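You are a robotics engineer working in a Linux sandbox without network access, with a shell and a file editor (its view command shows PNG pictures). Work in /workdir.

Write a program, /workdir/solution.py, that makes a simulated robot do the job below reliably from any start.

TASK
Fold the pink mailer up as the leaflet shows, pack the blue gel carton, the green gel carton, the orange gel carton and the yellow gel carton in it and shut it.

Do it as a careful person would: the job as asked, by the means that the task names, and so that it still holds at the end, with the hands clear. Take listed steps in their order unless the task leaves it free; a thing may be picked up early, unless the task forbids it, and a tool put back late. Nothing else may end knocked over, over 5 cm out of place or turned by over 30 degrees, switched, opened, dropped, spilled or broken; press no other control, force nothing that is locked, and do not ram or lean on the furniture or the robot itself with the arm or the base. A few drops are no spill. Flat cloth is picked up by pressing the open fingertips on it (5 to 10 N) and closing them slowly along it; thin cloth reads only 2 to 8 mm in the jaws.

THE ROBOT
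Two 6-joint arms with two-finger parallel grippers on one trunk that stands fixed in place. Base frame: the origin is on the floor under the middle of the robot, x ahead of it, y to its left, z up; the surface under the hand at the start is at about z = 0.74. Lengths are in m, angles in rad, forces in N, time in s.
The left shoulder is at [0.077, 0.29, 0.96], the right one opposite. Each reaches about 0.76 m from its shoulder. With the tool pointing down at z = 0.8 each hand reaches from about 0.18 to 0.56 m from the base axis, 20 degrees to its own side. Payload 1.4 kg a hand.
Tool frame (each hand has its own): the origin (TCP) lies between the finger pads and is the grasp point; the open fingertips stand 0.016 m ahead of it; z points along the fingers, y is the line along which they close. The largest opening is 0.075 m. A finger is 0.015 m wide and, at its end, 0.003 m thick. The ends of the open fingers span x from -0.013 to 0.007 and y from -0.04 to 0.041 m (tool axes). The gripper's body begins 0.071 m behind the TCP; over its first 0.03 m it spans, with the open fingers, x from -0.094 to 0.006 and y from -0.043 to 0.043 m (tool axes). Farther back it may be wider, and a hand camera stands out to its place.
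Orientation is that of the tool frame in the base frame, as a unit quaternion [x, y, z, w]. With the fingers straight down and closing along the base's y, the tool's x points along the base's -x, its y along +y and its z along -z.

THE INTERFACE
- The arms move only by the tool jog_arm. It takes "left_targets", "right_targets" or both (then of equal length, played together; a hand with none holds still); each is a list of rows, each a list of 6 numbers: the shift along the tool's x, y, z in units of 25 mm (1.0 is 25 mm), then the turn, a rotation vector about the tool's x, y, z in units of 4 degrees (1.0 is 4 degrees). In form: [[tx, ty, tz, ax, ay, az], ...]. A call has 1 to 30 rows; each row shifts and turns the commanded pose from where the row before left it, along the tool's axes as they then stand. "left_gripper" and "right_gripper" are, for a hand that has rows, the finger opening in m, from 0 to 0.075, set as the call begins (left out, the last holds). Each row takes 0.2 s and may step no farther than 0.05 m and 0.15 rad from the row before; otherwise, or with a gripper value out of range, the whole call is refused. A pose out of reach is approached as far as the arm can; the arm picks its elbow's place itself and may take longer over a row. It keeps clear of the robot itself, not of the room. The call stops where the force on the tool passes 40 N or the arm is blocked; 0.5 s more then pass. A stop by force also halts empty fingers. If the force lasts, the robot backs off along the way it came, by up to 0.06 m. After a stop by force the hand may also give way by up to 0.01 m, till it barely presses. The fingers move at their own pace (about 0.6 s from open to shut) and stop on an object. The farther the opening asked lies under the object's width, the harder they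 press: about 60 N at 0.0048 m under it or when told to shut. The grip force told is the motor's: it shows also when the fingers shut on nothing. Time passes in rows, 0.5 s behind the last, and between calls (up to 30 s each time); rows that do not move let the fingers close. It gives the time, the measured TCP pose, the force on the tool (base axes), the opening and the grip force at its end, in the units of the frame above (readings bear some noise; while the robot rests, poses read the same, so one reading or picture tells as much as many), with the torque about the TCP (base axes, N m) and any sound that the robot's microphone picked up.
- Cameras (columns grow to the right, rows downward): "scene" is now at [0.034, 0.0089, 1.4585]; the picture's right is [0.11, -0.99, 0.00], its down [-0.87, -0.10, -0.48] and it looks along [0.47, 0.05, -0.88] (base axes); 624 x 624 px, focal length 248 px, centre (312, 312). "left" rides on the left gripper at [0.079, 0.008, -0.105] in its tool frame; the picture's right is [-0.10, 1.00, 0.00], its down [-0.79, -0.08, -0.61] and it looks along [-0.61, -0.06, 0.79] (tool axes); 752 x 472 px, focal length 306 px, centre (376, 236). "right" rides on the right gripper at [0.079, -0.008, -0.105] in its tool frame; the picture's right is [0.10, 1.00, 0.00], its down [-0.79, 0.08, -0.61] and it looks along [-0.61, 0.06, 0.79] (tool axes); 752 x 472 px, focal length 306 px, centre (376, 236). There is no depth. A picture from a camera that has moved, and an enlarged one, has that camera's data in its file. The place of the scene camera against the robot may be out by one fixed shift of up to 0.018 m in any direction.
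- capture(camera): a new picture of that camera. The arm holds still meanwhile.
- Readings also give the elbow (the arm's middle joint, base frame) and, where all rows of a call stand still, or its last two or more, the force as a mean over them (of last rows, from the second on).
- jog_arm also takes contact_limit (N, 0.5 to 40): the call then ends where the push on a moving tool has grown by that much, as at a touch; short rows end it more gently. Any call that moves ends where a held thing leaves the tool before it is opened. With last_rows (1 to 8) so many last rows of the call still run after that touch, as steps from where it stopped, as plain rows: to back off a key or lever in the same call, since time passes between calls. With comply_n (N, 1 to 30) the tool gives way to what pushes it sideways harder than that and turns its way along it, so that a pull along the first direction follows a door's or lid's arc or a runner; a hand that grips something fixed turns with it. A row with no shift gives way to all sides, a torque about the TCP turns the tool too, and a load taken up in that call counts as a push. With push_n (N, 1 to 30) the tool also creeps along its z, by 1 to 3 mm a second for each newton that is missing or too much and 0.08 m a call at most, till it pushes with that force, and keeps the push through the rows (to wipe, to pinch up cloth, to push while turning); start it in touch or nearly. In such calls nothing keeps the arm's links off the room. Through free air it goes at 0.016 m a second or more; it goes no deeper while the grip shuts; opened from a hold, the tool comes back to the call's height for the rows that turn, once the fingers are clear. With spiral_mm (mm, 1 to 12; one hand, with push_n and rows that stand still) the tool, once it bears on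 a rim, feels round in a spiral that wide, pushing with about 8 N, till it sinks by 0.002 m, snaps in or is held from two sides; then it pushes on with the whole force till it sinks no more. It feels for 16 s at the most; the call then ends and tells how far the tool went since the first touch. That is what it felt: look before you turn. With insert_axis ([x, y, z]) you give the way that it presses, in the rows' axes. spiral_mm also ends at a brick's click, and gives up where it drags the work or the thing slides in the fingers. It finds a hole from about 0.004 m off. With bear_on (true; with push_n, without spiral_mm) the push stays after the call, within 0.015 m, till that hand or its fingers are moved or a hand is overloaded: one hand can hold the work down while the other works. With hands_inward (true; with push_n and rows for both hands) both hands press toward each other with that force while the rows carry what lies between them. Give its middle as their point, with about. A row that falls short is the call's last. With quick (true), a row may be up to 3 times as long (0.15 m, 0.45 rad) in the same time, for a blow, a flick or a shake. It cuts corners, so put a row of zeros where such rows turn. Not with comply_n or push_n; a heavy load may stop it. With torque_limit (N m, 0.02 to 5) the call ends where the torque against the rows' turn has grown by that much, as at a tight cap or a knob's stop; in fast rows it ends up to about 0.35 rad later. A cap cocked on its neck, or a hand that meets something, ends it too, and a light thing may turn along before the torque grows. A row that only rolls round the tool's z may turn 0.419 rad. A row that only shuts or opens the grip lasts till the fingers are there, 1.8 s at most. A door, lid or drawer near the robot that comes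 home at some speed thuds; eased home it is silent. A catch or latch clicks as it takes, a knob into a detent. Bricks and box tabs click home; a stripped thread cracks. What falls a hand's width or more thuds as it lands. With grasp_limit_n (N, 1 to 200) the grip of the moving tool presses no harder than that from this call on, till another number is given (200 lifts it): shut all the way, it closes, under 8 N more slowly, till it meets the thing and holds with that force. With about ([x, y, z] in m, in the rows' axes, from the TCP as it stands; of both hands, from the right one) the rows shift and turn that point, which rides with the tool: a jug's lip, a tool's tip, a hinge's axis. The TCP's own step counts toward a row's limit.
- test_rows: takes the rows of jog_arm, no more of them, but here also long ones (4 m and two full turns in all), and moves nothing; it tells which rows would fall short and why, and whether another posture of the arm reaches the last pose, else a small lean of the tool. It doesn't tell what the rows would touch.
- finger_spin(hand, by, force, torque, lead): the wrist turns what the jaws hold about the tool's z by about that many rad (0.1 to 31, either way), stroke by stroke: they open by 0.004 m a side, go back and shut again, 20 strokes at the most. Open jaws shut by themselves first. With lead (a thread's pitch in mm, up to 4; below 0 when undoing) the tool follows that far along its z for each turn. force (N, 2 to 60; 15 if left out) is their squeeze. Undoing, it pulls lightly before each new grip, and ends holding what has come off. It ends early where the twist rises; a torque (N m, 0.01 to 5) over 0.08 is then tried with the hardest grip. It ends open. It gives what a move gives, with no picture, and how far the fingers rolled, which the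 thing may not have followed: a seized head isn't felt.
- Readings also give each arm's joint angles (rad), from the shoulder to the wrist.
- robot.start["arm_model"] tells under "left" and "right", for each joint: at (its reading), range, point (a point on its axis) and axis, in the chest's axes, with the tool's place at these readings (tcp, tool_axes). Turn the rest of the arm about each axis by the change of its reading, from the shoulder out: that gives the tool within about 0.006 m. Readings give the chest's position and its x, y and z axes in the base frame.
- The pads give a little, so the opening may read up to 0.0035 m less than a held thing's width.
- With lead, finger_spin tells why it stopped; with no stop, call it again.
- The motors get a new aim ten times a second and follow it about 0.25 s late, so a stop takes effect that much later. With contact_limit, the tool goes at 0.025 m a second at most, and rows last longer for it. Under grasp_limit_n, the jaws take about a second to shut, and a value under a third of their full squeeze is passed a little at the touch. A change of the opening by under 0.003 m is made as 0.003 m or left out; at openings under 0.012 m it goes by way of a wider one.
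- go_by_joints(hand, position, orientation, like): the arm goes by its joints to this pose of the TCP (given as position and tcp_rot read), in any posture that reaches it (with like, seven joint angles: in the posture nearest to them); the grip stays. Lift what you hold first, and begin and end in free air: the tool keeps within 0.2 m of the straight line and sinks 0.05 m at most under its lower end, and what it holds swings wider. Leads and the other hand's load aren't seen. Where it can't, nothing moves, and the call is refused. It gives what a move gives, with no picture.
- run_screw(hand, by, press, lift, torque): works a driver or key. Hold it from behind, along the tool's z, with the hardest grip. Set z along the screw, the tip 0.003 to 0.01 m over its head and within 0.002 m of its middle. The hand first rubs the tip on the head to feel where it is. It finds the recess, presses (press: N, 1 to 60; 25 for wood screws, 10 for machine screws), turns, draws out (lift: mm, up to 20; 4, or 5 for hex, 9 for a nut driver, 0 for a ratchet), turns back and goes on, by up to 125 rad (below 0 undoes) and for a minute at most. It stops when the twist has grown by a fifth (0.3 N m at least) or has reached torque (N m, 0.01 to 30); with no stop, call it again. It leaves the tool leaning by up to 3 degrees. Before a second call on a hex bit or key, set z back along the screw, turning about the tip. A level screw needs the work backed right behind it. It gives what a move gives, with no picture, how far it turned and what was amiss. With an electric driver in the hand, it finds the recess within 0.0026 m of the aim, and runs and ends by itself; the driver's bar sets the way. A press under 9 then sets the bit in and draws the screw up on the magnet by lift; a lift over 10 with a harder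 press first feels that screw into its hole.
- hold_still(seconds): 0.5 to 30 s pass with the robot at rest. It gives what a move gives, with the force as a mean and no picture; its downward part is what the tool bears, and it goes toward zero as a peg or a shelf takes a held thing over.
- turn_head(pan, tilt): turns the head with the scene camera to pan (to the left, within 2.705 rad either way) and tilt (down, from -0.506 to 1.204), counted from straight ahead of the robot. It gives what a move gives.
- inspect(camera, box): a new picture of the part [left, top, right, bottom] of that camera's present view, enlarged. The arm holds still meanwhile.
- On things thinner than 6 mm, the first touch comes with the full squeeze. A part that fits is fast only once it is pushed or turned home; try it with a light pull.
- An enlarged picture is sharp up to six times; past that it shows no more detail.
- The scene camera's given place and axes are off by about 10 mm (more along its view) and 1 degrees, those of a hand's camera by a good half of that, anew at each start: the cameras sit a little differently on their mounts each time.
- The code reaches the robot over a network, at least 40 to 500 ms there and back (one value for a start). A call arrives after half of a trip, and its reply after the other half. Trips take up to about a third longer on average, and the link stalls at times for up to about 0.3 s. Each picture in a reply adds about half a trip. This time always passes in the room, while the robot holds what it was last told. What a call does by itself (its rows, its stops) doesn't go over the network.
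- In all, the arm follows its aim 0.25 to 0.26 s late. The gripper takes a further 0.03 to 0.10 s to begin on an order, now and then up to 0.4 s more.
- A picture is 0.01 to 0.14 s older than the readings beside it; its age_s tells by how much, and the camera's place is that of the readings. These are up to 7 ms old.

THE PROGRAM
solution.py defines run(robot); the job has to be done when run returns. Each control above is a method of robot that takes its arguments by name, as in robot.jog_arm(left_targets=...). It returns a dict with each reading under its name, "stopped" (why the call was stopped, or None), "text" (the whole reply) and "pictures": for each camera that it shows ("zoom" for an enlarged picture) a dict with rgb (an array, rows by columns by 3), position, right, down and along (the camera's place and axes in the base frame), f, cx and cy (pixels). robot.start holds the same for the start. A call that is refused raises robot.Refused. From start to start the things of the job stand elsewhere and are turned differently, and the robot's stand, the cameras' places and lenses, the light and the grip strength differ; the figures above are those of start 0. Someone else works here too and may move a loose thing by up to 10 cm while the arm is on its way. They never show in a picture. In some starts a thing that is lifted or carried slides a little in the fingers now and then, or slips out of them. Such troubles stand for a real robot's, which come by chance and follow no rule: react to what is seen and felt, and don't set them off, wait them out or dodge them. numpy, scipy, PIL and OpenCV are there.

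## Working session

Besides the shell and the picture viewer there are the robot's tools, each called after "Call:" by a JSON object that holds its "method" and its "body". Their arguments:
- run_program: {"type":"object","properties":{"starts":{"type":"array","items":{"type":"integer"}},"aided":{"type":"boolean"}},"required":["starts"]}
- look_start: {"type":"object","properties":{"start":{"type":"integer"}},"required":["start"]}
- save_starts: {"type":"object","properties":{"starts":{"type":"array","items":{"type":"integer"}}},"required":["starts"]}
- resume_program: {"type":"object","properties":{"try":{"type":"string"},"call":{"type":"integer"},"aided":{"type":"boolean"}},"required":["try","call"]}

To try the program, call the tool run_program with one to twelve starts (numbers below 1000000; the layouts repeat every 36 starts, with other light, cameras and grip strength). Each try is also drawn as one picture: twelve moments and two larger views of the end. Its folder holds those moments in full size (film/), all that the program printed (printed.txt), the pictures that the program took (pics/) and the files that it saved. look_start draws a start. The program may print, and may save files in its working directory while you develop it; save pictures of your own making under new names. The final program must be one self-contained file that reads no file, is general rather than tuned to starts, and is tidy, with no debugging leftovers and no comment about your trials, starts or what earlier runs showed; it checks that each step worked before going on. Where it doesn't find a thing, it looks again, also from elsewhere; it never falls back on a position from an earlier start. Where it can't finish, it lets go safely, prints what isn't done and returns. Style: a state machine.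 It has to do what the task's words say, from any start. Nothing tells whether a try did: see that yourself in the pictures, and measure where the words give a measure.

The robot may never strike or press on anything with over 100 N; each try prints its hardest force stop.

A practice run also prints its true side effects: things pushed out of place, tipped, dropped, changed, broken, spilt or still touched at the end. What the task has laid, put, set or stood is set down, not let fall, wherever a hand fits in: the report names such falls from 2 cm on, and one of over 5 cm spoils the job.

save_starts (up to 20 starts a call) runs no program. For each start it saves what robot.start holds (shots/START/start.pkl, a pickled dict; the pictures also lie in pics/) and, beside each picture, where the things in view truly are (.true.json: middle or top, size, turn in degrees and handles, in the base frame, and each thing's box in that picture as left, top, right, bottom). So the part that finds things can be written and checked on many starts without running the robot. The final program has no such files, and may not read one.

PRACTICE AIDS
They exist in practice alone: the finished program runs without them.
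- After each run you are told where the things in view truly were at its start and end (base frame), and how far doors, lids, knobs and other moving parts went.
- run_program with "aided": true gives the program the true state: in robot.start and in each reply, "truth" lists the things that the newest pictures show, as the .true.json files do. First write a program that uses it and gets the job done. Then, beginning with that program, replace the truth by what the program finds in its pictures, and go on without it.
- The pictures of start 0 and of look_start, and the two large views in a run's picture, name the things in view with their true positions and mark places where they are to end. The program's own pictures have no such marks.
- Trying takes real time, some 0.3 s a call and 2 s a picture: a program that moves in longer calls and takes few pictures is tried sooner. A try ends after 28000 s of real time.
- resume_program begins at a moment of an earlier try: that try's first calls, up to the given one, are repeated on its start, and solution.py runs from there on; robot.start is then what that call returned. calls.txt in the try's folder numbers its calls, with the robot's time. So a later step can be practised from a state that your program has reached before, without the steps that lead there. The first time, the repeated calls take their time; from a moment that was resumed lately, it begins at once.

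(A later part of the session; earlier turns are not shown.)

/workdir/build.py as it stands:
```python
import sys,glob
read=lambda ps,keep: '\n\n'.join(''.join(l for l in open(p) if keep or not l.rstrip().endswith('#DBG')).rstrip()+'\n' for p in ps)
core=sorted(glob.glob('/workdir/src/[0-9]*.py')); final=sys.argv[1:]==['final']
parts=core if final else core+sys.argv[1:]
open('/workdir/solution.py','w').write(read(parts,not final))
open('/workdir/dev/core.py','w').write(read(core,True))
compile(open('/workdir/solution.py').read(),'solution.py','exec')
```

```bash
cd /workdir && cat exp/x.py && python3 build.py exp/lab.py exp/x.py && python3 -m pyflakes solution.py 2>&1 | head; python3 -c "import solution" && rm -rf /tmp/src_081 && cp -r src /tmp/src_081
```

```text
RESUME=None; STOP_AT=None; DETAIL=False; USE_TRUTH=False
python3.13: No module named pyflakes
```

Call:
{"method": "run_program", "body": {"starts": [43,44,50,52,57,63,67,61,89,92,73], "aided": true}}

```text
start 43: the program ran to its end; ended at 2435 s after 1094 calls; force stops 0; side effects: none; picture: runs/081_start43/film.png
truly, at the start (base frame, m): pink mailer middle [0.402, -0.069, 0.741], turned -71.0 degrees; blue gel carton middle [0.419, -0.454, 0.766], turned -90.0 degrees; pink mailer inside top [0.406, -0.068, 0.743], turned -71.0 degrees; green gel carton middle [0.489, -0.458, 0.766], turned -95.0 degrees; orange gel carton middle [0.558, -0.461, 0.766], turned -92.0 degrees; yellow gel carton middle [0.628, -0.465, 0.766], turned -96.0 degrees; pink mailer left front ear middle [0.267, 0.028, 0.741], turned to -0.0 degrees (shut 90.0, open 0.0); pink mailer front wall middle [0.309, -0.1, 0.741], turned to 0.0 degrees (shut 90.0, open 0.0); pink mailer left outer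 wall middle [0.357, 0.064, 0.741], turned to 0.0 degrees (shut 90.0, open 0.0); pink mailer left wall top middle [0.346, 0.097, 0.741], turned to 0.0 degrees (shut 90.0, open 0.0); pink mailer left inner wall middle [0.335, 0.129, 0.741], turned to 0.0 degrees (shut 90.0, open 0.0); pink mailer right front ear middle [0.353, -0.228, 0.741], turned to -0.0 degrees (shut 90.0, open 0.0); pink mailer right inner wall middle [0.468, -0.267, 0.741], turned to 0.0 degrees (shut 90.0, open 0.0); pink mailer left back ear middle [0.451, 0.09, 0.741], turned to 0.0 degrees (shut 90.0, open 0.0); pink mailer right wall top middle [0.457, -0.235, 0.741], turned to 0.0 degrees (shut 90.0, open 0.0); carton board middle [0.524, -0.459, 0.744], turned -93.0 degrees
truly, at the end (base frame, m): pink mailer middle [0.375, 0.061, 0.741], turned -94.0 degrees; pink mailer inside top [0.379, 0.061, 0.743], turned -94.0 degrees; yellow gel carton middle [0.369, 0.083, 0.761], turned -4.0 degrees; pink mailer left front ear middle [0.346, 0.169, 0.772], turned to 89.6 degrees (shut 90.0, open 0.0); pink mailer left wall top middle [0.383, 0.166, 0.805], turned to 80.2 degrees (shut 90.0, open 0.0); carton board middle [0.524, -0.459, 0.744], turned -93.0 degrees
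truly, parts that move: pink mailer left front ear turns from 90 (shut) to 0 (open) degrees: -0 at the start, -6.7 to 152.8 on the way, 89.6 at the end; pink mailer front wall turns from 90 (shut) to 0 (open) degrees: 0 at the start, 0 to 139.3 on the way, 89.3 at the end; pink mailer left outer wall turns from 90 (shut) to 0 (open) degrees: 0 at the start, -0.1 to 90.4 on the way, 89.6 at the end; pink mailer left wall top turns from 90 (shut) to 0 (open) degrees: 0 at the start, 0 to 99.2 on the way, 80.2 at the end; pink mailer left inner wall turns from 90 (shut) to 0 (open) degrees: 0 at the start, -0.1 to 111.6 on the way, 99.1 at the end; pink mailer right front ear turns from 90 (shut) to 0 (open) degrees: -0 at the start, -6.7 to 148.4 on the way, 89.6 at the end; pink mailer right inner wall turns from 90 (shut) to 0 (open) degrees: 0 at the start, 0 to 111.9 on the way, 99.1 at the end; pink mailer left back ear turns from 90 (shut) to 0 (open) degrees: 0 at the start, -1.2 to 152.3 on the way, 89.6 at the end
Done: the mailer is folded, packed and shut.
t 2433 cpu 167 mem 360

start 44: the program ran to its end; ended at 2170 s after 1093 calls; force stops 0; side effects: none; picture: runs/081_start44/film.png
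truly, at the start (base frame, m): pink mailer middle [0.376, 0.013, 0.741], turned -59.0 degrees; blue gel carton middle [0.426, -0.32, 0.766], turned -142.0 degrees; pink mailer inside top [0.379, 0.015, 0.743], turned -59.0 degrees; green gel carton middle [0.465, -0.378, 0.766], turned -147.0 degrees; orange gel carton middle [0.505, -0.436, 0.766], turned -144.0 degrees; yellow gel carton middle [0.545, -0.493, 0.766], turned -148.0 degrees; pink mailer front wall middle [0.292, -0.037, 0.741], turned to 0.0 degrees (shut 90.0, open 0.0); pink mailer left front ear middle [0.224, 0.079, 0.741], turned to -0.0 degrees (shut 90.0, open 0.0); pink mailer right front ear middle [0.361, -0.153, 0.741], turned to -0.0 degrees (shut 90.0, open 0.0); pink mailer left outer wall middle [0.304, 0.133, 0.741], turned to 0.0 degrees (shut 90.0, open 0.0); pink mailer left wall top middle [0.287, 0.163, 0.741], turned to 0.0 degrees (shut 90.0, open 0.0); pink mailer right outer wall middle [0.447, -0.108, 0.741], turned to 0.0 degrees (shut 90.0, open 0.0); pink mailer back wall middle [0.46, 0.063, 0.741], turned to -0.0 degrees (shut 90.0, open 0.0); pink mailer left inner wall middle [0.269, 0.192, 0.741], turned to 0.0 degrees (shut 90.0, open 0.0); pink mailer right wall top middle [0.465, -0.138, 0.741], turned to 0.0 degrees (shut 90.0, open 0.0); pink mailer left back ear middle [0.39, 0.178, 0.741], turned to 0.0 degrees (shut 90.0, open 0.0)
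truly, at the end (base frame, m): pink mailer middle [0.37, 0.072, 0.741], turned -92.0 degrees; pink mailer inside top [0.374, 0.071, 0.743], turned -92.0 degrees; yellow gel carton middle [0.363, 0.046, 0.761], turned 180.0 degrees; carton board middle [0.485, -0.407, 0.744], turned -145.0 degrees; pink mailer left front ear middle [0.338, 0.178, 0.772], turned to 89.6 degrees (shut 90.0, open 0.0); pink mailer left wall top middle [0.375, 0.177, 0.805], turned to 80.5 degrees (shut 90.0, open 0.0); pink mailer left outer wall middle [0.375, 0.18, 0.773], turned to 89.6 degrees (shut 90.0, open 0.0)
truly, parts that move: pink mailer front wall turns from 90 (shut) to 0 (open) degrees: 0 at the start, 0 to 138.8 on the way, 89.4 at the end; pink mailer left front ear turns from 90 (shut) to 0 (open) degrees: -0 at the start, -6.2 to 148.8 on the way, 89.6 at the end; pink mailer right front ear turns from 90 (shut) to 0 (open) degrees: -0 at the start, -6.2 to 148.3 on the way, 89.6 at the end; pink mailer left outer wall turns from 90 (shut) to 0 (open) degrees: 0 at the start, -0.2 to 90.4 on the way, 89.6 at the end; pink mailer left wall top turns from 90 (shut) to 0 (open) degrees: 0 at the start, 0 to 99.3 on the way, 80.5 at the end; pink mailer right outer wall turns from 90 (shut) to 0 (open) degrees: 0 at the start, -0.1 to 90.5 on the way, 89.6 at the end; pink mailer back wall turns from 90 (shut) to 0 (open) degrees: -0 at the start, -0.1 to 137.9 on the way, 90.6 at the end; pink mailer left inner wall turns from 90 (shut) to 0 (open) degrees: 0 at the start, 0 to 98.9 on the way, 98.8 at the end
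Done: the mailer is folded, packed and shut.
t 2170 cpu 181 mem 366

start 50: the program ran to its end; ended at 1287 s after 645 calls; force stops 0; side effects: none; picture: runs/081_start50/film.png
truly, at the start (base frame, m): pink mailer middle [0.267, 0.203, 0.741], turned -10.0 degrees; blue gel carton middle [0.512, -0.044, 0.766], turned -54.0 degrees; pink mailer inside top [0.268, 0.207, 0.743], turned -10.0 degrees; green gel carton middle [0.571, -0.007, 0.766], turned -59.0 degrees; orange gel carton middle [0.63, 0.031, 0.766], turned -56.0 degrees; yellow gel carton middle [0.689, 0.068, 0.766], turned -60.0 degrees; pink mailer back wall middle [0.284, 0.3, 0.741], turned to -0.0 degrees (shut 90.0, open 0.0); pink mailer right back ear middle [0.417, 0.275, 0.741], turned to 0.0 degrees (shut 90.0, open 0.0); pink mailer right outer wall middle [0.405, 0.179, 0.741], turned to 0.0 degrees (shut 90.0, open 0.0); pink mailer lid middle [0.301, 0.395, 0.741], turned to 0.0 degrees (shut 90.0, open 0.0); pink mailer front wall middle [0.25, 0.107, 0.741], turned to 0.0 degrees (shut 90.0, open 0.0); pink mailer right wall top middle [0.44, 0.173, 0.741], turned to 0.0 degrees (shut 90.0, open 0.0); pink mailer right lid wing middle [0.42, 0.376, 0.741], turned to 0.0 degrees (shut 90.0, open 0.0); pink mailer right front ear middle [0.383, 0.085, 0.741], turned to -0.0 degrees (shut 90.0, open 0.0); pink mailer right inner wall middle [0.473, 0.167, 0.741], turned to 0.0 degrees (shut 90.0, open 0.0); pink mailer left lid wing middle [0.182, 0.417, 0.741], turned to 0.0 degrees (shut 90.0, open 0.0)
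truly, at the end (base frame, m): pink mailer middle [0.33, 0.087, 0.742], turned -79.0 degrees; blue gel carton middle [0.513, -0.047, 0.766], turned -53.0 degrees; pink mailer inside top [0.334, 0.088, 0.743], turned -79.0 degrees; green gel carton middle [0.571, -0.007, 0.766], turned -59.0 degrees; orange gel carton middle [0.63, 0.031, 0.766], turned -56.0 degrees; yellow gel carton middle [0.689, 0.068, 0.766], turned -60.0 degrees; teal face towel middle [0.146, 0.668, 0.762], its own corners [[0.16, 0.785, 0.745], [0.169, 0.65, 0.743], [0.214, 0.69, 0.753], [-0.003, 0.678, 0.743]], 24% lying open; pink mailer left inner wall middle [0.29, 0.291, 0.753], turned to 20.2 degrees (shut 90.0, open 0.0); pink mailer left wall top middle [0.297, 0.259, 0.742], turned to 0.6 degrees (shut 90.0, open 0.0); pink mailer left front ear middle [0.267, 0.182, 0.778], turned to 89.0 degrees (shut 90.0, open 0.0); pink mailer left outer wall middle [0.303, 0.225, 0.741], turned to -0.0 degrees (shut 90.0, open 0.0); pink mailer left lid wing middle [0.42, 0.228, 0.862], turned to 0.0 degrees (shut 90.0, open 0.0); pink mailer left back ear middle [0.359, 0.201, 0.781], turned to 88.7 degrees (shut 90.0, open 0.0)
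truly, parts that move: pink mailer back wall turns from 90 (shut) to 0 (open) degrees: -0 at the start, -0 to 136.6 on the way, 67.8 at the end; pink mailer right back ear turns from 90 (shut) to 0 (open) degrees: 0 at the start, -16.3 to 150 on the way, 89.1 at the end; pink mailer right outer wall turns from 90 (shut) to 0 (open) degrees: 0 at the start, 0 to 87.2 on the way, 38 at the end; pink mailer lid turns from 90 (shut) to 0 (open) degrees: 0 at the start, -0.2 to 1.2 on the way, 0.6 at the end; pink mailer front wall turns from 90 (shut) to 0 (open) degrees: 0 at the start, 0 to 138.5 on the way, 76.8 at the end; pink mailer right wall top turns from 90 (shut) to 0 (open) degrees: 0 at the start, -0.2 to 72.1 on the way, 41.2 at the end; pink mailer right lid wing turns from 90 (shut) to 0 (open) degrees: 0 at the start, 0 to 0.8 on the way, 0.7 at the end; pink mailer right front ear turns from 90 (shut) to 0 (open) degrees: -0 at the start, -5.7 to 143.9 on the way, 85.3 at the end
Not done: stopped in fold_sides; the mailer is not shut; cartons not packed: blue, green, orange, yellow.
t 1287 cpu 139 mem 345

start 52: the program ran to its end; ended at 2133 s after 1041 calls; force stops 0; side effects: none; picture: runs/081_start52/film.png
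truly, at the start (base frame, m): pink mailer middle [0.29, 0.008, 0.741], turned -89.0 degrees; blue gel carton middle [0.249, -0.417, 0.766], turned -84.0 degrees; pink mailer inside top [0.294, 0.008, 0.743], turned -89.0 degrees; green gel carton middle [0.319, -0.414, 0.766], turned -89.0 degrees; orange gel carton middle [0.388, -0.411, 0.766], turned -86.0 degrees; yellow gel carton middle [0.458, -0.408, 0.766], turned -90.0 degrees; pink mailer front wall middle [0.192, 0.007, 0.741], turned to 0.0 degrees (shut 90.0, open 0.0); pink mailer back wall middle [0.388, 0.009, 0.741], turned to -0.0 degrees (shut 90.0, open 0.0); pink mailer right outer wall middle [0.291, -0.132, 0.741], turned to 0.0 degrees (shut 90.0, open 0.0); pink mailer right front ear middle [0.194, -0.128, 0.741], turned to -0.0 degrees (shut 90.0, open 0.0); pink mailer right wall top middle [0.291, -0.167, 0.741], turned to 0.0 degrees (shut 90.0, open 0.0); pink mailer right back ear middle [0.388, -0.126, 0.741], turned to 0.0 degrees (shut 90.0, open 0.0); pink mailer left outer wall middle [0.288, 0.148, 0.741], turned to 0.0 degrees (shut 90.0, open 0.0); carton board middle [0.354, -0.413, 0.744], turned -87.0 degrees; pink mailer left front ear middle [0.191, 0.142, 0.741], turned to -0.0 degrees (shut 90.0, open 0.0); pink mailer right inner wall middle [0.292, -0.201, 0.741], turned to 0.0 degrees (shut 90.0, open 0.0)
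truly, at the end (base frame, m): pink mailer middle [0.36, 0.069, 0.741], turned -88.0 degrees; pink mailer inside top [0.364, 0.069, 0.743], turned -88.0 degrees; carton board middle [0.354, -0.413, 0.744], turned -87.0 degrees; pink mailer left front ear middle [0.32, 0.173, 0.772], turned to 89.6 degrees (shut 90.0, open 0.0); pink mailer left wall top middle [0.357, 0.174, 0.805], turned to 80.4 degrees (shut 90.0, open 0.0); pink mailer left outer wall middle [0.357, 0.177, 0.773], turned to 89.6 degrees (shut 90.0, open 0.0)
truly, parts that move: pink mailer front wall turns from 90 (shut) to 0 (open) degrees: 0 at the start, 0 to 138.7 on the way, 89.3 at the end; pink mailer back wall turns from 90 (shut) to 0 (open) degrees: -0 at the start, -0 to 135.5 on the way, 91.2 at the end; pink mailer right outer wall turns from 90 (shut) to 0 (open) degrees: 0 at the start, -0.1 to 90.2 on the way, 89.6 at the end; pink mailer right front ear turns from 90 (shut) to 0 (open) degrees: -0 at the start, -6 to 148.6 on the way, 89.6 at the end; pink mailer right wall top turns from 90 (shut) to 0 (open) degrees: 0 at the start, 0 to 94.7 on the way, 80.6 at the end; pink mailer right back ear turns from 90 (shut) to 0 (open) degrees: 0 at the start, -15.6 to 151.4 on the way, 89.6 at the end; pink mailer left outer wall turns from 90 (shut) to 0 (open) degrees: 0 at the start, -1.5 to 90.4 on the way, 89.6 at the end; pink mailer left front ear turns from 90 (shut) to 0 (open) degrees: -0 at the start, -6 to 150.7 on the way, 89.6 at the end
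Done: the mailer is folded, packed and shut.
t 2132 cpu 106 mem 370

start 57: the program ran to its end; ended at 2335 s after 1448 calls; force stops 0; side effects: none; picture: runs/081_start57/film.png
truly, at the start (base frame, m): pink mailer middle [0.365, 0.185, 0.741], turned -69.0 degrees; blue gel carton middle [0.494, -0.106, 0.766], turned -62.0 degrees; pink mailer inside top [0.368, 0.187, 0.743], turned -69.0 degrees; green gel carton middle [0.558, -0.077, 0.766], turned -67.0 degrees; orange gel carton middle [0.622, -0.048, 0.766], turned -64.0 degrees; yellow gel carton middle [0.685, -0.018, 0.766], turned -68.0 degrees; pink mailer front wall middle [0.273, 0.151, 0.741], turned to 0.0 degrees (shut 90.0, open 0.0); pink mailer right front ear middle [0.322, 0.025, 0.741], turned to -0.0 degrees (shut 90.0, open 0.0); pink mailer right inner wall middle [0.439, -0.01, 0.741], turned to 0.0 degrees (shut 90.0, open 0.0); pink mailer right wall top middle [0.427, 0.022, 0.741], turned to 0.0 degrees (shut 90.0, open 0.0); pink mailer right outer wall middle [0.414, 0.054, 0.741], turned to 0.0 degrees (shut 90.0, open 0.0); pink mailer left front ear middle [0.226, 0.277, 0.741], turned to -0.0 degrees (shut 90.0, open 0.0); pink mailer back wall middle [0.456, 0.22, 0.741], turned to -0.0 degrees (shut 90.0, open 0.0); pink mailer left outer wall middle [0.315, 0.316, 0.741], turned to 0.0 degrees (shut 90.0, open 0.0); pink mailer right back ear middle [0.503, 0.093, 0.741], turned to 0.0 degrees (shut 90.0, open 0.0); pink mailer left wall top middle [0.303, 0.349, 0.741], turned to 0.0 degrees (shut 90.0, open 0.0)
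truly, at the end (base frame, m): pink mailer middle [0.416, 0.105, 0.741], turned -93.0 degrees; blue gel carton middle [0.494, -0.106, 0.766], turned -62.0 degrees; pink mailer inside top [0.42, 0.105, 0.743], turned -93.0 degrees; green gel carton middle [0.558, -0.077, 0.766], turned -67.0 degrees; orange gel carton middle [0.622, -0.048, 0.766], turned -64.0 degrees; yellow gel carton middle [0.685, -0.018, 0.766], turned -68.0 degrees; teal face towel middle [0.181, 0.632, 0.762], its own corners [[0.196, 0.749, 0.745], [0.204, 0.615, 0.743], [0.249, 0.655, 0.753], [0.032, 0.642, 0.743]], 24% lying open; pink mailer left inner wall middle [0.426, 0.312, 0.752], turned to 18.1 degrees (shut 90.0, open 0.0); pink mailer left front ear middle [0.38, 0.216, 0.775], turned to 80.8 degrees (shut 90.0, open 0.0); pink mailer left wall top middle [0.425, 0.279, 0.742], turned to -0.4 degrees (shut 90.0, open 0.0); pink mailer left outer wall middle [0.423, 0.245, 0.742], turned to 0.8 degrees (shut 90.0, open 0.0)
truly, parts that move: pink mailer front wall turns from 90 (shut) to 0 (open) degrees: 0 at the start, 0 to 138.2 on the way, 82.2 at the end; pink mailer right front ear turns from 90 (shut) to 0 (open) degrees: -0 at the start, -5.2 to 147.7 on the way, 87.9 at the end; pink mailer right inner wall turns from 90 (shut) to 0 (open) degrees: 0 at the start, 0 to 112.2 on the way, 65.3 at the end; pink mailer right wall top turns from 90 (shut) to 0 (open) degrees: 0 at the start, 0 to 88.2 on the way, 50 at the end; pink mailer right outer wall turns from 90 (shut) to 0 (open) degrees: 0 at the start, -0.1 to 90.7 on the way, 51.6 at the end; pink mailer left front ear turns from 90 (shut) to 0 (open) degrees: -0 at the start, -5.2 to 150.7 on the way, 80.8 at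 the end; pink mailer back wall turns from 90 (shut) to 0 (open) degrees: -0 at the start, -0 to 138.1 on the way, 81 at the end; pink mailer left outer wall turns from 90 (shut) to 0 (open) degrees: 0 at the start, -0.1 to 3.1 on the way, 0.8 at the end
Not done: stopped in fold_sides; the mailer is not shut; cartons not packed: blue, green, orange, yellow.
t 2334 cpu 121 mem 343

start 63: the program ran to its end; ended at 675 s after 283 calls; force stops 5, the hardest at 46 N; side effects: none; picture: runs/081_start63/film.png
truly, at the start (base frame, m): pink mailer middle [0.347, 0.211, 0.741], turned -84.0 degrees; blue gel carton middle [0.495, -0.016, 0.766], turned -66.0 degrees; pink mailer inside top [0.351, 0.211, 0.743], turned -84.0 degrees; green gel carton middle [0.56, 0.008, 0.766], turned -71.0 degrees; orange gel carton middle [0.626, 0.033, 0.766], turned -68.0 degrees; yellow gel carton middle [0.691, 0.058, 0.766], turned -72.0 degrees; pink mailer left outer wall middle [0.332, 0.35, 0.741], turned to 0.0 degrees (shut 90.0, open 0.0); pink mailer left back ear middle [0.429, 0.355, 0.741], turned to 0.0 degrees (shut 90.0, open 0.0); pink mailer left wall top middle [0.329, 0.385, 0.741], turned to 0.0 degrees (shut 90.0, open 0.0); pink mailer back wall middle [0.445, 0.221, 0.741], turned to -0.0 degrees (shut 90.0, open 0.0); pink mailer left front ear middle [0.237, 0.335, 0.741], turned to -0.0 degrees (shut 90.0, open 0.0); pink mailer left inner wall middle [0.325, 0.419, 0.741], turned to 0.0 degrees (shut 90.0, open 0.0); pink mailer front wall middle [0.25, 0.201, 0.741], turned to 0.0 degrees (shut 90.0, open 0.0); pink mailer left lid wing middle [0.529, 0.352, 0.741], turned to 0.0 degrees (shut 90.0, open 0.0); pink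 mailer lid middle [0.541, 0.232, 0.741], turned to 0.0 degrees (shut 90.0, open 0.0); pink mailer right outer wall middle [0.362, 0.072, 0.741], turned to 0.0 degrees (shut 90.0, open 0.0)
truly, at the end (base frame, m): pink mailer middle [0.364, 0.267, 0.742], turned -74.0 degrees; blue gel carton middle [0.528, 0.02, 0.766], turned -76.0 degrees; pink mailer inside top [0.368, 0.268, 0.743], turned -74.0 degrees; green gel carton middle [0.597, 0.034, 0.766], turned -81.0 degrees; orange gel carton middle [0.666, 0.048, 0.766], turned -78.0 degrees; yellow gel carton middle [0.734, 0.061, 0.766], turned -82.0 degrees; pink mailer left front ear middle [0.233, 0.37, 0.742], turned to 0.4 degrees (shut 90.0, open 0.0); pink mailer left inner wall middle [0.306, 0.468, 0.742], turned to 0.0 degrees (shut 90.0, open 0.0); teal face towel middle [0.11, 0.703, 0.762], its own corners [[0.125, 0.82, 0.745], [0.134, 0.686, 0.743], [0.179, 0.725, 0.753], [-0.039, 0.713, 0.743]], 24% lying open; pink mailer left wall top middle [0.315, 0.435, 0.742], turned to 0.0 degrees (shut 90.0, open 0.0); pink mailer left outer wall middle [0.325, 0.402, 0.742], turned to 0.0 degrees (shut 90.0, open 0.0); pink mailer left back ear middle [0.419, 0.424, 0.742], turned to 0.1 degrees (shut 90.0, open 0.0); pink mailer front wall middle [0.27, 0.24, 0.742], turned to 0.0 degrees (shut 90.0, open 0.0); pink mailer back wall middle [0.458, 0.295, 0.742], turned to -0.0 degrees (shut 90.0, open 0.0)
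truly, parts that move: pink mailer left outer wall turns from 90 (shut) to 0 (open) degrees: 0 at the start, 0 to 0 on the way, 0 at the end; pink mailer left back ear turns from 90 (shut) to 0 (open) degrees: 0 at the start, 0 to 0.1 on the way, 0.1 at the end; pink mailer left wall top turns from 90 (shut) to 0 (open) degrees: 0 at the start, 0 to 0 on the way, 0 at the end; pink mailer back wall turns from 90 (shut) to 0 (open) degrees: -0 at the start, -0 to -0 on the way, -0 at the end; pink mailer left front ear turns from 90 (shut) to 0 (open) degrees: -0 at the start, -0 to 0.4 on the way, 0.4 at the end; pink mailer left inner wall turns from 90 (shut) to 0 (open) degrees: 0 at the start, 0 to 0 on the way, 0 at the end; pink mailer front wall turns from 90 (shut) to 0 (open) degrees: 0 at the start, 0 to 0 on the way, 0 at the end; pink mailer left lid wing turns from 90 (shut) to 0 (open) degrees: 0 at the start, 0 to 0 on the way, 0 at the end
Not done: stopped in fold_walls; the mailer is not shut; cartons not packed: blue, green, orange, yellow.
t 661 cpu 79 mem 344

start 67: the program ran to its end; ended at 2589 s after 1278 calls; force stops 0; side effects: none; picture: runs/081_start67/film.png
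truly, at the start (base frame, m): pink mailer middle [0.378, 0.004, 0.741], turned -79.0 degrees; blue gel carton middle [0.527, -0.514, 0.766], turned 33.0 degrees; pink mailer inside top [0.382, 0.005, 0.743], turned -79.0 degrees; green gel carton middle [0.491, -0.453, 0.766], turned 28.0 degrees; orange gel carton middle [0.456, -0.393, 0.766], turned 31.0 degrees; yellow gel carton middle [0.421, -0.332, 0.766], turned 27.0 degrees; pink mailer front wall middle [0.282, -0.014, 0.741], turned to 0.0 degrees (shut 90.0, open 0.0); pink mailer left front ear middle [0.258, 0.118, 0.741], turned to -0.0 degrees (shut 90.0, open 0.0); pink mailer right front ear middle [0.308, -0.146, 0.741], turned to -0.0 degrees (shut 90.0, open 0.0); carton board middle [0.474, -0.423, 0.744], turned 30.0 degrees; pink mailer left outer wall middle [0.352, 0.142, 0.741], turned to 0.0 degrees (shut 90.0, open 0.0); pink mailer right outer wall middle [0.404, -0.134, 0.741], turned to 0.0 degrees (shut 90.0, open 0.0); pink mailer left wall top middle [0.345, 0.176, 0.741], turned to 0.0 degrees (shut 90.0, open 0.0); pink mailer back wall middle [0.474, 0.022, 0.741], turned to -0.0 degrees (shut 90.0, open 0.0); pink mailer right wall top middle [0.41, -0.168, 0.741], turned to 0.0 degrees (shut 90.0, open 0.0); pink mailer left inner wall middle [0.339, 0.21, 0.741], turned to 0.0 degrees (shut 90.0, open 0.0)
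truly, at the end (base frame, m): pink mailer middle [0.488, -0.023, 0.741], turned -89.0 degrees; pink mailer inside top [0.492, -0.023, 0.743], turned -89.0 degrees; yellow gel carton middle [0.475, -0.099, 0.761], turned -1.0 degrees; carton board middle [0.474, -0.423, 0.744], turned 30.0 degrees
truly, parts that move: pink mailer front wall turns from 90 (shut) to 0 (open) degrees: 0 at the start, 0 to 139 on the way, 90.7 at the end; pink mailer left front ear turns from 90 (shut) to 0 (open) degrees: -0 at the start, -6.5 to 149.8 on the way, 89.6 at the end; pink mailer right front ear turns from 90 (shut) to 0 (open) degrees: -0 at the start, -6.5 to 148.6 on the way, 89.6 at the end; pink mailer left outer wall turns from 90 (shut) to 0 (open) degrees: 0 at the start, -0.1 to 90.4 on the way, 89.6 at the end; pink mailer right outer wall turns from 90 (shut) to 0 (open) degrees: 0 at the start, -0.1 to 90.8 on the way, 89.6 at the end; pink mailer left wall top turns from 90 (shut) to 0 (open) degrees: 0 at the start, 0 to 99.4 on the way, 80.4 at the end; pink mailer back wall turns from 90 (shut) to 0 (open) degrees: -0 at the start, -0 to 138 on the way, 89.6 at the end; pink mailer right wall top turns from 90 (shut) to 0 (open) degrees: 0 at the start, 0 to 99 on the way, 81.2 at the end
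Not done: stopped in close; the mailer is not shut; cartons not packed: none.
t 2589 cpu 249 mem 364

start 61: the program ran to its end; ended at 2373 s after 1163 calls; force stops 2, the hardest at 46 N; side effects: none; picture: runs/081_start61/film.png
truly, at the start (base frame, m): pink mailer middle [0.364, 0.073, 0.741], turned -72.0 degrees; blue gel carton middle [0.746, 0.043, 0.766], turned 143.0 degrees; pink mailer inside top [0.368, 0.074, 0.743], turned -72.0 degrees; green gel carton middle [0.701, -0.011, 0.766], turned 138.0 degrees; orange gel carton middle [0.657, -0.065, 0.766], turned 141.0 degrees; yellow gel carton middle [0.612, -0.12, 0.766], turned 137.0 degrees; pink mailer right front ear middle [0.312, -0.085, 0.741], turned to -0.0 degrees (shut 90.0, open 0.0); pink mailer right outer wall middle [0.406, -0.061, 0.741], turned to 0.0 degrees (shut 90.0, open 0.0); pink mailer right wall top middle [0.417, -0.094, 0.741], turned to 0.0 degrees (shut 90.0, open 0.0); pink mailer front wall middle [0.271, 0.043, 0.741], turned to 0.0 degrees (shut 90.0, open 0.0); pink mailer left outer wall middle [0.322, 0.206, 0.741], turned to 0.0 degrees (shut 90.0, open 0.0); pink mailer right inner wall middle [0.427, -0.127, 0.741], turned to 0.0 degrees (shut 90.0, open 0.0); pink mailer left front ear middle [0.231, 0.172, 0.741], turned to -0.0 degrees (shut 90.0, open 0.0); pink mailer left wall top middle [0.311, 0.239, 0.741], turned to 0.0 degrees (shut 90.0, open 0.0); pink mailer back wall middle [0.458, 0.102, 0.741], turned to -0.0 degrees (shut 90.0, open 0.0); pink mailer left inner wall middle [0.301, 0.272, 0.741], turned to 0.0 degrees (shut 90.0, open 0.0)
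truly, at the end (base frame, m): pink mailer middle [0.331, 0.051, 0.741], turned -89.0 degrees; blue gel carton middle [0.326, 0.078, 0.761], turned -179.0 degrees; teal face towel middle [0.181, 0.632, 0.762], its own corners [[0.196, 0.749, 0.745], [0.204, 0.615, 0.743], [0.249, 0.655, 0.753], [0.032, 0.642, 0.743]], 24% lying open; pink mailer left front ear middle [0.292, 0.156, 0.772], turned to 89.6 degrees (shut 90.0, open 0.0); pink mailer left wall top middle [0.329, 0.156, 0.805], turned to 80.6 degrees (shut 90.0, open 0.0); pink mailer left outer wall middle [0.329, 0.16, 0.773], turned to 89.6 degrees (shut 90.0, open 0.0)
truly, parts that move: pink mailer right front ear turns from 90 (shut) to 0 (open) degrees: -0 at the start, -7.8 to 148.6 on the way, 89.6 at the end; pink mailer right outer wall turns from 90 (shut) to 0 (open) degrees: 0 at the start, -0.1 to 90.3 on the way, 89.6 at the end; pink mailer right wall top turns from 90 (shut) to 0 (open) degrees: 0 at the start, -0.8 to 98.8 on the way, 81.5 at the end; pink mailer front wall turns from 90 (shut) to 0 (open) degrees: 0 at the start, 0 to 140 on the way, 89.4 at the end; pink mailer left outer wall turns from 90 (shut) to 0 (open) degrees: 0 at the start, -1.5 to 90.5 on the way, 89.6 at the end; pink mailer right inner wall turns from 90 (shut) to 0 (open) degrees: 0 at the start, 0 to 98 on the way, 97.8 at the end; pink mailer left front ear turns from 90 (shut) to 0 (open) degrees: -0 at the start, -7.8 to 152.3 on the way, 89.6 at the end; pink mailer left wall top turns from 90 (shut) to 0 (open) degrees: 0 at the start, 0 to 103.1 on the way, 80.6 at the end
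Done: the mailer is folded, packed and shut.
t 2372 cpu 172 mem 373

start 89: the program ran to its end; ended at 2573 s after 1294 calls; force stops 0; side effects: none; picture: runs/081_start89/film.png
truly, at the start (base frame, m): pink mailer middle [0.324, 0.141, 0.741], turned -77.0 degrees; blue gel carton middle [0.698, 0.041, 0.766], turned 172.0 degrees; pink mailer inside top [0.328, 0.142, 0.743], turned -77.0 degrees; green gel carton middle [0.685, -0.028, 0.766], turned 167.0 degrees; orange gel carton middle [0.672, -0.097, 0.766], turned 170.0 degrees; yellow gel carton middle [0.659, -0.165, 0.766], turned 166.0 degrees; pink mailer front wall middle [0.228, 0.119, 0.741], turned to 0.0 degrees (shut 90.0, open 0.0); pink mailer back wall middle [0.419, 0.163, 0.741], turned to -0.0 degrees (shut 90.0, open 0.0); pink mailer right outer wall middle [0.355, 0.004, 0.741], turned to 0.0 degrees (shut 90.0, open 0.0); pink mailer left outer wall middle [0.292, 0.277, 0.741], turned to 0.0 degrees (shut 90.0, open 0.0); pink mailer right front ear middle [0.26, -0.012, 0.741], turned to -0.0 degrees (shut 90.0, open 0.0); pink mailer left front ear middle [0.199, 0.251, 0.741], turned to -0.0 degrees (shut 90.0, open 0.0); pink mailer right wall top middle [0.363, -0.03, 0.741], turned to 0.0 degrees (shut 90.0, open 0.0); pink mailer right inner wall middle [0.37, -0.063, 0.741], turned to 0.0 degrees (shut 90.0, open 0.0); pink mailer right back ear middle [0.448, 0.031, 0.741], turned to 0.0 degrees (shut 90.0, open 0.0); pink mailer left wall top middle [0.285, 0.311, 0.741], turned to 0.0 degrees (shut 90.0, open 0.0)
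truly, at the end (base frame, m): pink mailer middle [0.319, 0.056, 0.741], turned -80.0 degrees; green gel carton middle [0.314, 0.08, 0.761], turned -170.0 degrees; teal face towel middle [0.181, 0.632, 0.762], its own corners [[0.196, 0.749, 0.745], [0.204, 0.615, 0.743], [0.249, 0.655, 0.753], [0.032, 0.642, 0.743]], 24% lying open; pink mailer left wall top middle [0.3, 0.16, 0.805], turned to 80.3 degrees (shut 90.0, open 0.0); pink mailer left front ear middle [0.264, 0.153, 0.772], turned to 89.6 degrees (shut 90.0, open 0.0); pink mailer left outer wall middle [0.299, 0.163, 0.773], turned to 89.6 degrees (shut 90.0, open 0.0); pink mailer left inner wall middle [0.301, 0.156, 0.775], turned to 98.9 degrees (shut 90.0, open 0.0); pink mailer left lid wing middle [0.302, 0.151, 0.779], turned to 91.4 degrees (shut 90.0, open 0.0)
truly, parts that move: pink mailer front wall turns from 90 (shut) to 0 (open) degrees: 0 at the start, 0 to 139.1 on the way, 89.3 at the end; pink mailer back wall turns from 90 (shut) to 0 (open) degrees: -0 at the start, -0.1 to 138.2 on the way, 91.2 at the end; pink mailer right outer wall turns from 90 (shut) to 0 (open) degrees: 0 at the start, -0.4 to 90.4 on the way, 89.7 at the end; pink mailer left outer wall turns from 90 (shut) to 0 (open) degrees: 0 at the start, -1.5 to 90.4 on the way, 89.6 at the end; pink mailer right front ear turns from 90 (shut) to 0 (open) degrees: -0 at the start, -6.7 to 150.9 on the way, 89.6 at the end; pink mailer left front ear turns from 90 (shut) to 0 (open) degrees: -0 at the start, -6.7 to 152.2 on the way, 89.6 at the end; pink mailer right wall top turns from 90 (shut) to 0 (open) degrees: 0 at the start, -0.1 to 80.3 on the way, 79 at the end; pink mailer right inner wall turns from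 90 (shut) to 0 (open) degrees: 0 at the start, 0 to 110.5 on the way, 100.2 at the end
Done: the mailer is folded, packed and shut.
t 2572 cpu 112 mem 372

start 92: the program ran to its end; ended at 2300 s after 1273 calls; force stops 0; side effects: none; picture: runs/081_start92/film.png
truly, at the start (base frame, m): pink mailer middle [0.332, 0.195, 0.741], turned -46.0 degrees; blue gel carton middle [0.739, 0.064, 0.766], turned 126.0 degrees; pink mailer inside top [0.335, 0.198, 0.743], turned -46.0 degrees; green gel carton middle [0.68, 0.026, 0.766], turned 121.0 degrees; orange gel carton middle [0.622, -0.012, 0.766], turned 124.0 degrees; yellow gel carton middle [0.563, -0.05, 0.766], turned 120.0 degrees; pink mailer right front ear middle [0.356, 0.031, 0.741], turned to -0.0 degrees (shut 90.0, open 0.0); pink mailer front wall middle [0.262, 0.127, 0.741], turned to 0.0 degrees (shut 90.0, open 0.0); pink mailer left front ear middle [0.169, 0.225, 0.741], turned to -0.0 degrees (shut 90.0, open 0.0); pink mailer right outer wall middle [0.429, 0.095, 0.741], turned to 0.0 degrees (shut 90.0, open 0.0); pink mailer left outer wall middle [0.234, 0.296, 0.741], turned to 0.0 degrees (shut 90.0, open 0.0); pink mailer back wall middle [0.402, 0.264, 0.741], turned to -0.0 degrees (shut 90.0, open 0.0); pink mailer right inner wall middle [0.477, 0.045, 0.741], turned to 0.0 degrees (shut 90.0, open 0.0); pink mailer right wall top middle [0.454, 0.07, 0.741], turned to 0.0 degrees (shut 90.0, open 0.0); pink mailer left wall top middle [0.21, 0.321, 0.741], turned to 0.0 degrees (shut 90.0, open 0.0); pink mailer right back ear middle [0.495, 0.166, 0.741], turned to 0.0 degrees (shut 90.0, open 0.0)
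truly, at the end (base frame, m): pink mailer middle [0.355, 0.079, 0.741], turned -76.0 degrees; blue gel carton middle [0.339, 0.099, 0.761], turned -166.0 degrees; teal face towel middle [0.181, 0.703, 0.762], its own corners [[0.196, 0.82, 0.745], [0.204, 0.686, 0.743], [0.249, 0.725, 0.753], [0.032, 0.713, 0.743]], 24% lying open; pink mailer left wall top middle [0.33, 0.181, 0.805], turned to 80.1 degrees (shut 90.0, open 0.0); pink mailer left front ear middle [0.294, 0.172, 0.772], turned to 89.6 degrees (shut 90.0, open 0.0); pink mailer left outer wall middle [0.329, 0.184, 0.773], turned to 89.6 degrees (shut 90.0, open 0.0); pink mailer left inner wall middle [0.331, 0.178, 0.775], turned to 99.1 degrees (shut 90.0, open 0.0); pink mailer left lid wing middle [0.332, 0.174, 0.779], turned to 89.1 degrees (shut 90.0, open 0.0)
truly, parts that move: pink mailer right front ear turns from 90 (shut) to 0 (open) degrees: -0 at the start, -6.9 to 148.7 on the way, 89.6 at the end; pink mailer front wall turns from 90 (shut) to 0 (open) degrees: 0 at the start, 0 to 139.5 on the way, 89.4 at the end; pink mailer left front ear turns from 90 (shut) to 0 (open) degrees: -0 at the start, -6.9 to 151.6 on the way, 89.6 at the end; pink mailer right outer wall turns from 90 (shut) to 0 (open) degrees: 0 at the start, 0 to 90.4 on the way, 89.6 at the end; pink mailer left outer wall turns from 90 (shut) to 0 (open) degrees: 0 at the start, -1.5 to 90.4 on the way, 89.6 at the end; pink mailer back wall turns from 90 (shut) to 0 (open) degrees: -0 at the start, -0.1 to 137.9 on the way, 91.2 at the end; pink mailer right inner wall turns from 90 (shut) to 0 (open) degrees: 0 at the start, -0.1 to 109.6 on the way, 99 at the end; pink mailer right wall top turns from 90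 (shut) to 0 (open) degrees: 0 at the start, -0.2 to 97.9 on the way, 80.2 at the end
Done: the mailer is folded, packed and shut.
t 2300 cpu 167 mem 372

start 73: the program ran to its end; ended at 2183 s after 1182 calls; force stops 0; side effects: none; picture: runs/081_start73/film.png
truly, at the start (base frame, m): pink mailer middle [0.286, 0.177, 0.741], turned -49.0 degrees; blue gel carton middle [0.572, -0.173, 0.766], turned -18.0 degrees; pink mailer inside top [0.289, 0.179, 0.743], turned -49.0 degrees; green gel carton middle [0.597, -0.107, 0.766], turned -23.0 degrees; orange gel carton middle [0.621, -0.042, 0.766], turned -20.0 degrees; yellow gel carton middle [0.646, 0.024, 0.766], turned -24.0 degrees; pink mailer back wall middle [0.36, 0.241, 0.741], turned to -0.0 degrees (shut 90.0, open 0.0); pink mailer right back ear middle [0.447, 0.137, 0.741], turned to 0.0 degrees (shut 90.0, open 0.0); pink mailer right outer wall middle [0.377, 0.07, 0.741], turned to 0.0 degrees (shut 90.0, open 0.0); pink mailer lid middle [0.434, 0.303, 0.741], turned to 0.0 degrees (shut 90.0, open 0.0); pink mailer front wall middle [0.211, 0.113, 0.741], turned to 0.0 degrees (shut 90.0, open 0.0); pink mailer right wall top middle [0.399, 0.044, 0.741], turned to 0.0 degrees (shut 90.0, open 0.0); pink mailer left back ear middle [0.272, 0.342, 0.741], turned to 0.0 degrees (shut 90.0, open 0.0); pink mailer right lid wing middle [0.513, 0.213, 0.741], turned to 0.0 degrees (shut 90.0, open 0.0); pink mailer left outer wall middle [0.195, 0.283, 0.741], turned to 0.0 degrees (shut 90.0, open 0.0); pink mailer right front ear middle [0.3, 0.012, 0.741], turned to -0.0 degrees (shut 90.0, open 0.0)
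truly, at the end (base frame, m): pink mailer middle [0.374, 0.057, 0.741], turned -101.0 degrees; orange gel carton middle [0.379, 0.078, 0.761], turned -11.0 degrees; yellow gel carton middle [0.367, 0.033, 0.761], turned -11.0 degrees; teal face towel middle [0.181, 0.632, 0.762], its own corners [[0.196, 0.749, 0.745], [0.204, 0.615, 0.743], [0.249, 0.655, 0.753], [0.032, 0.642, 0.743]], 24% lying open; pink mailer left front ear middle [0.358, 0.168, 0.772], turned to 89.6 degrees (shut 90.0, open 0.0)
truly, parts that move: pink mailer back wall turns from 90 (shut) to 0 (open) degrees: -0 at the start, -0 to 137.9 on the way, 91.2 at the end; pink mailer right back ear turns from 90 (shut) to 0 (open) degrees: 0 at the start, -1.2 to 152.9 on the way, 89.6 at the end; pink mailer right outer wall turns from 90 (shut) to 0 (open) degrees: 0 at the start, -0.1 to 90.4 on the way, 89.6 at the end; pink mailer lid turns from 90 (shut) to 0 (open) degrees: 0 at the start, -32.2 to 91.4 on the way, 91.4 at the end; pink mailer front wall turns from 90 (shut) to 0 (open) degrees: 0 at the start, 0 to 139 on the way, 89.3 at the end; pink mailer right wall top turns from 90 (shut) to 0 (open) degrees: 0 at the start, -0.2 to 99.1 on the way, 80.2 at the end; pink mailer left back ear turns from 90 (shut) to 0 (open) degrees: 0 at the start, -17.7 to 152.7 on the way, 89.6 at the end; pink mailer right lid wing turns from 90 (shut) to 0 (open) degrees: 0 at the start, 0 to 152.8 on the way, 90.8 at the end
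Done: the mailer is folded, packed and shut.
t 2183 cpu 154 mem 359
```

```bash
cd /workdir && cat dev/n.sh && for s in 50 57 63 67; do echo "=== $s"; grep -E "^(##|!!)" runs/081_start$s/notes.txt | cut -c1-170 | tail -n +$([ $s = 63 ] && echo 1 || echo 12) | tail -22; done
```

```text
#!/bin/bash
# short view of a run's notes: n.sh RUN [START] [WIDTH]
for f in /workdir/runs/$1_start${2:-*}/notes.txt; do echo "--- $(basename $(dirname $f))"; grep -E '^(##|!!|   STOP|   SOUND)' $f | sed -E 's/ fit \[.*//; s/^## //; s/\((middle)\) //; s/left /L/; s/right /R/; s/ moved [0-4]( |$)/ /; s/ d0\.(0.|1[0-4])//' | cut -c1-${3:-150} | uniq; done
=== 50
## c374 drag to [340.  80.  10.] L 0.0 ->  | (341,81,10) moved 2 d0.02
## c396 pry side (right inner) R 0.2 -> Ri=18 | (342,79,10) moved 2 d0.01
## c440 fold ear (right front ear) RL 0.0 -> RFE=86 | (341,79,10) moved 0 d0.02
## c486 fold ear (left front ear) LR 0.0 -> LFE=89 | (341,79,10) moved 0 d0.02
## c531 fold ear (left back ear) LR 0.0 -> B=72 LBE=90 | (341,79,10) moved 0 d0.01
## c573 fold ear (right back ear) RL 0.0 -> B=68 RBE=90 | (341,79,10) moved 0 d0.00
## c624 lift side (right) RL 0.0 -> Ro=48 Ri=24 | (341,79,10) moved 0 d0.02
## c643 curl side (right) R 0.0 -> Ro=41 Rt=42 Ri=16 | (337,80,10) moved 4 d0.01
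!! Trouble in fold_sides: no way to roll first side (right)
!! Not done: stopped in fold_sides; the mailer is not shut; cartons not packed: blue, green, orange, yellow.
=== 57
## c353 pry side (left inner) L 0.2 -> Li=19 | (338,102,-12) moved 2 d0.03
## c372 drag to [340. 140.   0.] L 0.0 ->  | (340,141,0) moved 1 d0.01
## c397 pry side (right inner) L 0.2 -> Ri=17 | (340,143,0) moved 2 d0.00
## c440 fold ear (right front ear) RL 0.0 -> RFE=88 | (340,143,0) moved 1 d0.00
## c485 fold ear (left front ear) LR 0.0 -> LFE=90 | (339,143,0) moved 0 d0.00
## c534 fold ear (right back ear) RL 0.1 -> B=70 RBE=90 | (339,143,0) moved 0 d0.01
## c580 fold ear (left back ear) LR 0.1 -> LBE=91 | (339,143,0) moved 0 d0.01
## c629 lift side (right) RL 0.0 -> Ro=51 Ri=22 | (339,143,-0) moved 0 d0.02
## c649 curl side (right) L 0.1 -> Ro=43 Rt=43 Ri=16 | (340,147,-0) moved 5 d0.01
## c669 drag to [380. 100.   0.] L 0.0 ->  | (382,102,0) moved 3 d0.03
## c821 roll first side (right) RL 0.2 -> F=83 B=81 RFE=84 Ro=52 Rt=53 Ri=62 LFE=72 LBE=80 | (393,99,-1) moved 11 d0.02
## c970 roll first side (right) RL 0.2 -> F=83 B=80 Ro=52 Rt=53 Ri=61 LFE=81 LBE=90 | (394,100,-1) moved 1 d0.02
## c1124 roll first side (right) RL 0.4 -> F=83 B=80 Ro=52 Rt=53 Ri=61 | (403,98,-2) moved 9 d0.02
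## c1279 roll first side (right) RL 0.4 -> F=83 B=81 RFE=80 Ro=52 Rt=53 Ri=62 LFE=90 | (410,99,-2) moved 6 d0.02
## c1439 roll first side (right) RL 0.6 -> F=82 B=81 Ro=52 Rt=53 Ri=62 LFE=81 LBE=85 | (414,100,-3) moved 5 d0.03
!! Trouble in fold_sides: roll first side (right) did not work
!! Not done: stopped in fold_sides; the mailer is not shut; cartons not packed: blue, green, orange, yellow.
=== 63
## c85 drag to [423.  62.  39.] R 0.0 ->  | (309,154,27) moved 146 d0.01
## c116 drag to [459. 236.  58.] L 0.0 ->  | (373,262,14) moved 90 d0.01
!! Trouble in bring_in: the arm was stopped: stopped in row 6 (left hand): the force on the tool passed its limit at 40 N (the readings are from after the stop); the comm
## c138 drag to [504. 350.  45.] L 0.1 ->  | (361,267,15) moved 14 d0.02
!! Trouble in bring_in: the arm was stopped: stopped in row 3 (left hand): the force on the tool passed its limit at 40 N (the readings are from after the stop); the comm
## c159 drag to [494. 355.  47.] L 0.1 ->  | (361,269,16) moved 2 d0.02
!! Trouble in bring_in: the arm was stopped: stopped in row 4 (left hand): the force on the tool passed its limit at 40 N (the readings are from after the stop); the comm
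## c180 drag to [495. 357.  47.] L 0.1 ->  | (360,268,16) moved 1 d0.02
!! Trouble in bring_in: the arm was stopped: stopped in row 5 (left hand): the force on the tool passed its limit at 46 N (the readings are from after the stop); the comm
## c198 drag to [495. 355.  48.] L 0.1 ->  | (357,269,16) moved 4 d0.02
!! Trouble in bring_in: the arm was stopped: stopped in row 4 (left hand): the force on the tool passed its limit at 40 N (the readings are from after the stop); the comm
## c219 drag to [491. 356.  47.] L 0.1 ->  | (359,268,17) moved 3 d0.01
!! Trouble in fold_walls: no way to pry front (middle)
!! Not done: stopped in fold_walls; the mailer is not shut; cartons not packed: blue, green, orange, yellow.
=== 67
## c551 fold ear (right back ear) RL 0.0 -> B=70 RBE=91 | (383,61,0) moved 0 d0.04
## c602 fold ear (left back ear) LR 0.4 -> LFE=82 LBE=87 Lw=0 | (387,59,-2) moved 5 d0.04
## c650 lift side (right) RL 0.0 -> Ro=50 Ri=26 | (387,59,-2) moved 0 d0.04
## c669 curl side (right) R 0.0 -> Ro=42 Rt=46 Ri=19 | (384,59,-1) moved 4 d0.03
## c733 roll first side (right) RL 0.2 -> F=87 B=90 tuck=0 Ro=90 Rt=81 Ri=99 LFE=89 | (385,59,-1) moved 1 d0.02
## c786 lift side (left) LR 0.0 -> Lo=50 Li=24 | (385,59,-2) moved 0 d0.03
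## c805 curl side (left) L 0.0 -> Lo=42 Lt=45 Li=18 | (385,58,-1) moved 1 d0.02
## c869 roll side (left) LR 0.1 -> F=89 B=90 Lo=90 Lt=81 Li=99 | (385,59,-1) moved 1 d0.03
## c905 fold tuck (middle) RL 0.0 -> lid=-18 tuck=71 | (385,59,-1) moved 0 d0.03
## c950 fold wing (right wing) RL 0.0 -> Rw=92 | (386,59,-1) moved 0 d0.03
## c997 fold wing (left wing) LR 0.0 -> Lw=90 | (386,59,-1) moved 0 d0.05
## c1026 pack yellow R 0.0 ->  | (386,59,-1) moved 0 d0.05
## c1057 pack orange R 0.0 ->  | (386,59,-1) moved 0 d0.04
## c1088 pack blue R 0.0 ->  | (386,59,-1) moved 0 d0.05
## c1119 pack green R 0.0 ->  | (385,59,-1) moved 0 d0.07
## c1157 close (middle) R 0.0 -> lid=54 tuck=40 | (307,54,-16) moved 79 d0.10
## c1185 close (middle) L 0.1 -> lid=56 tuck=54 | (334,46,-26) moved 28 d0.06
## c1212 close (middle) L 0.0 -> lid=55 tuck=56 | (362,33,-30) moved 31 d0.05
## c1239 close (middle) L 0.0 -> lid=55 tuck=55 | (379,25,-27) moved 19 d0.03
## c1266 close (middle) R 0.0 -> lid=72 tuck=82 Rw=84 | (479,-27,0) moved 113 d0.08
!! Trouble in close: close (middle) did not work
!! Not done: stopped in close; the mailer is not shut; cartons not packed: none.
```

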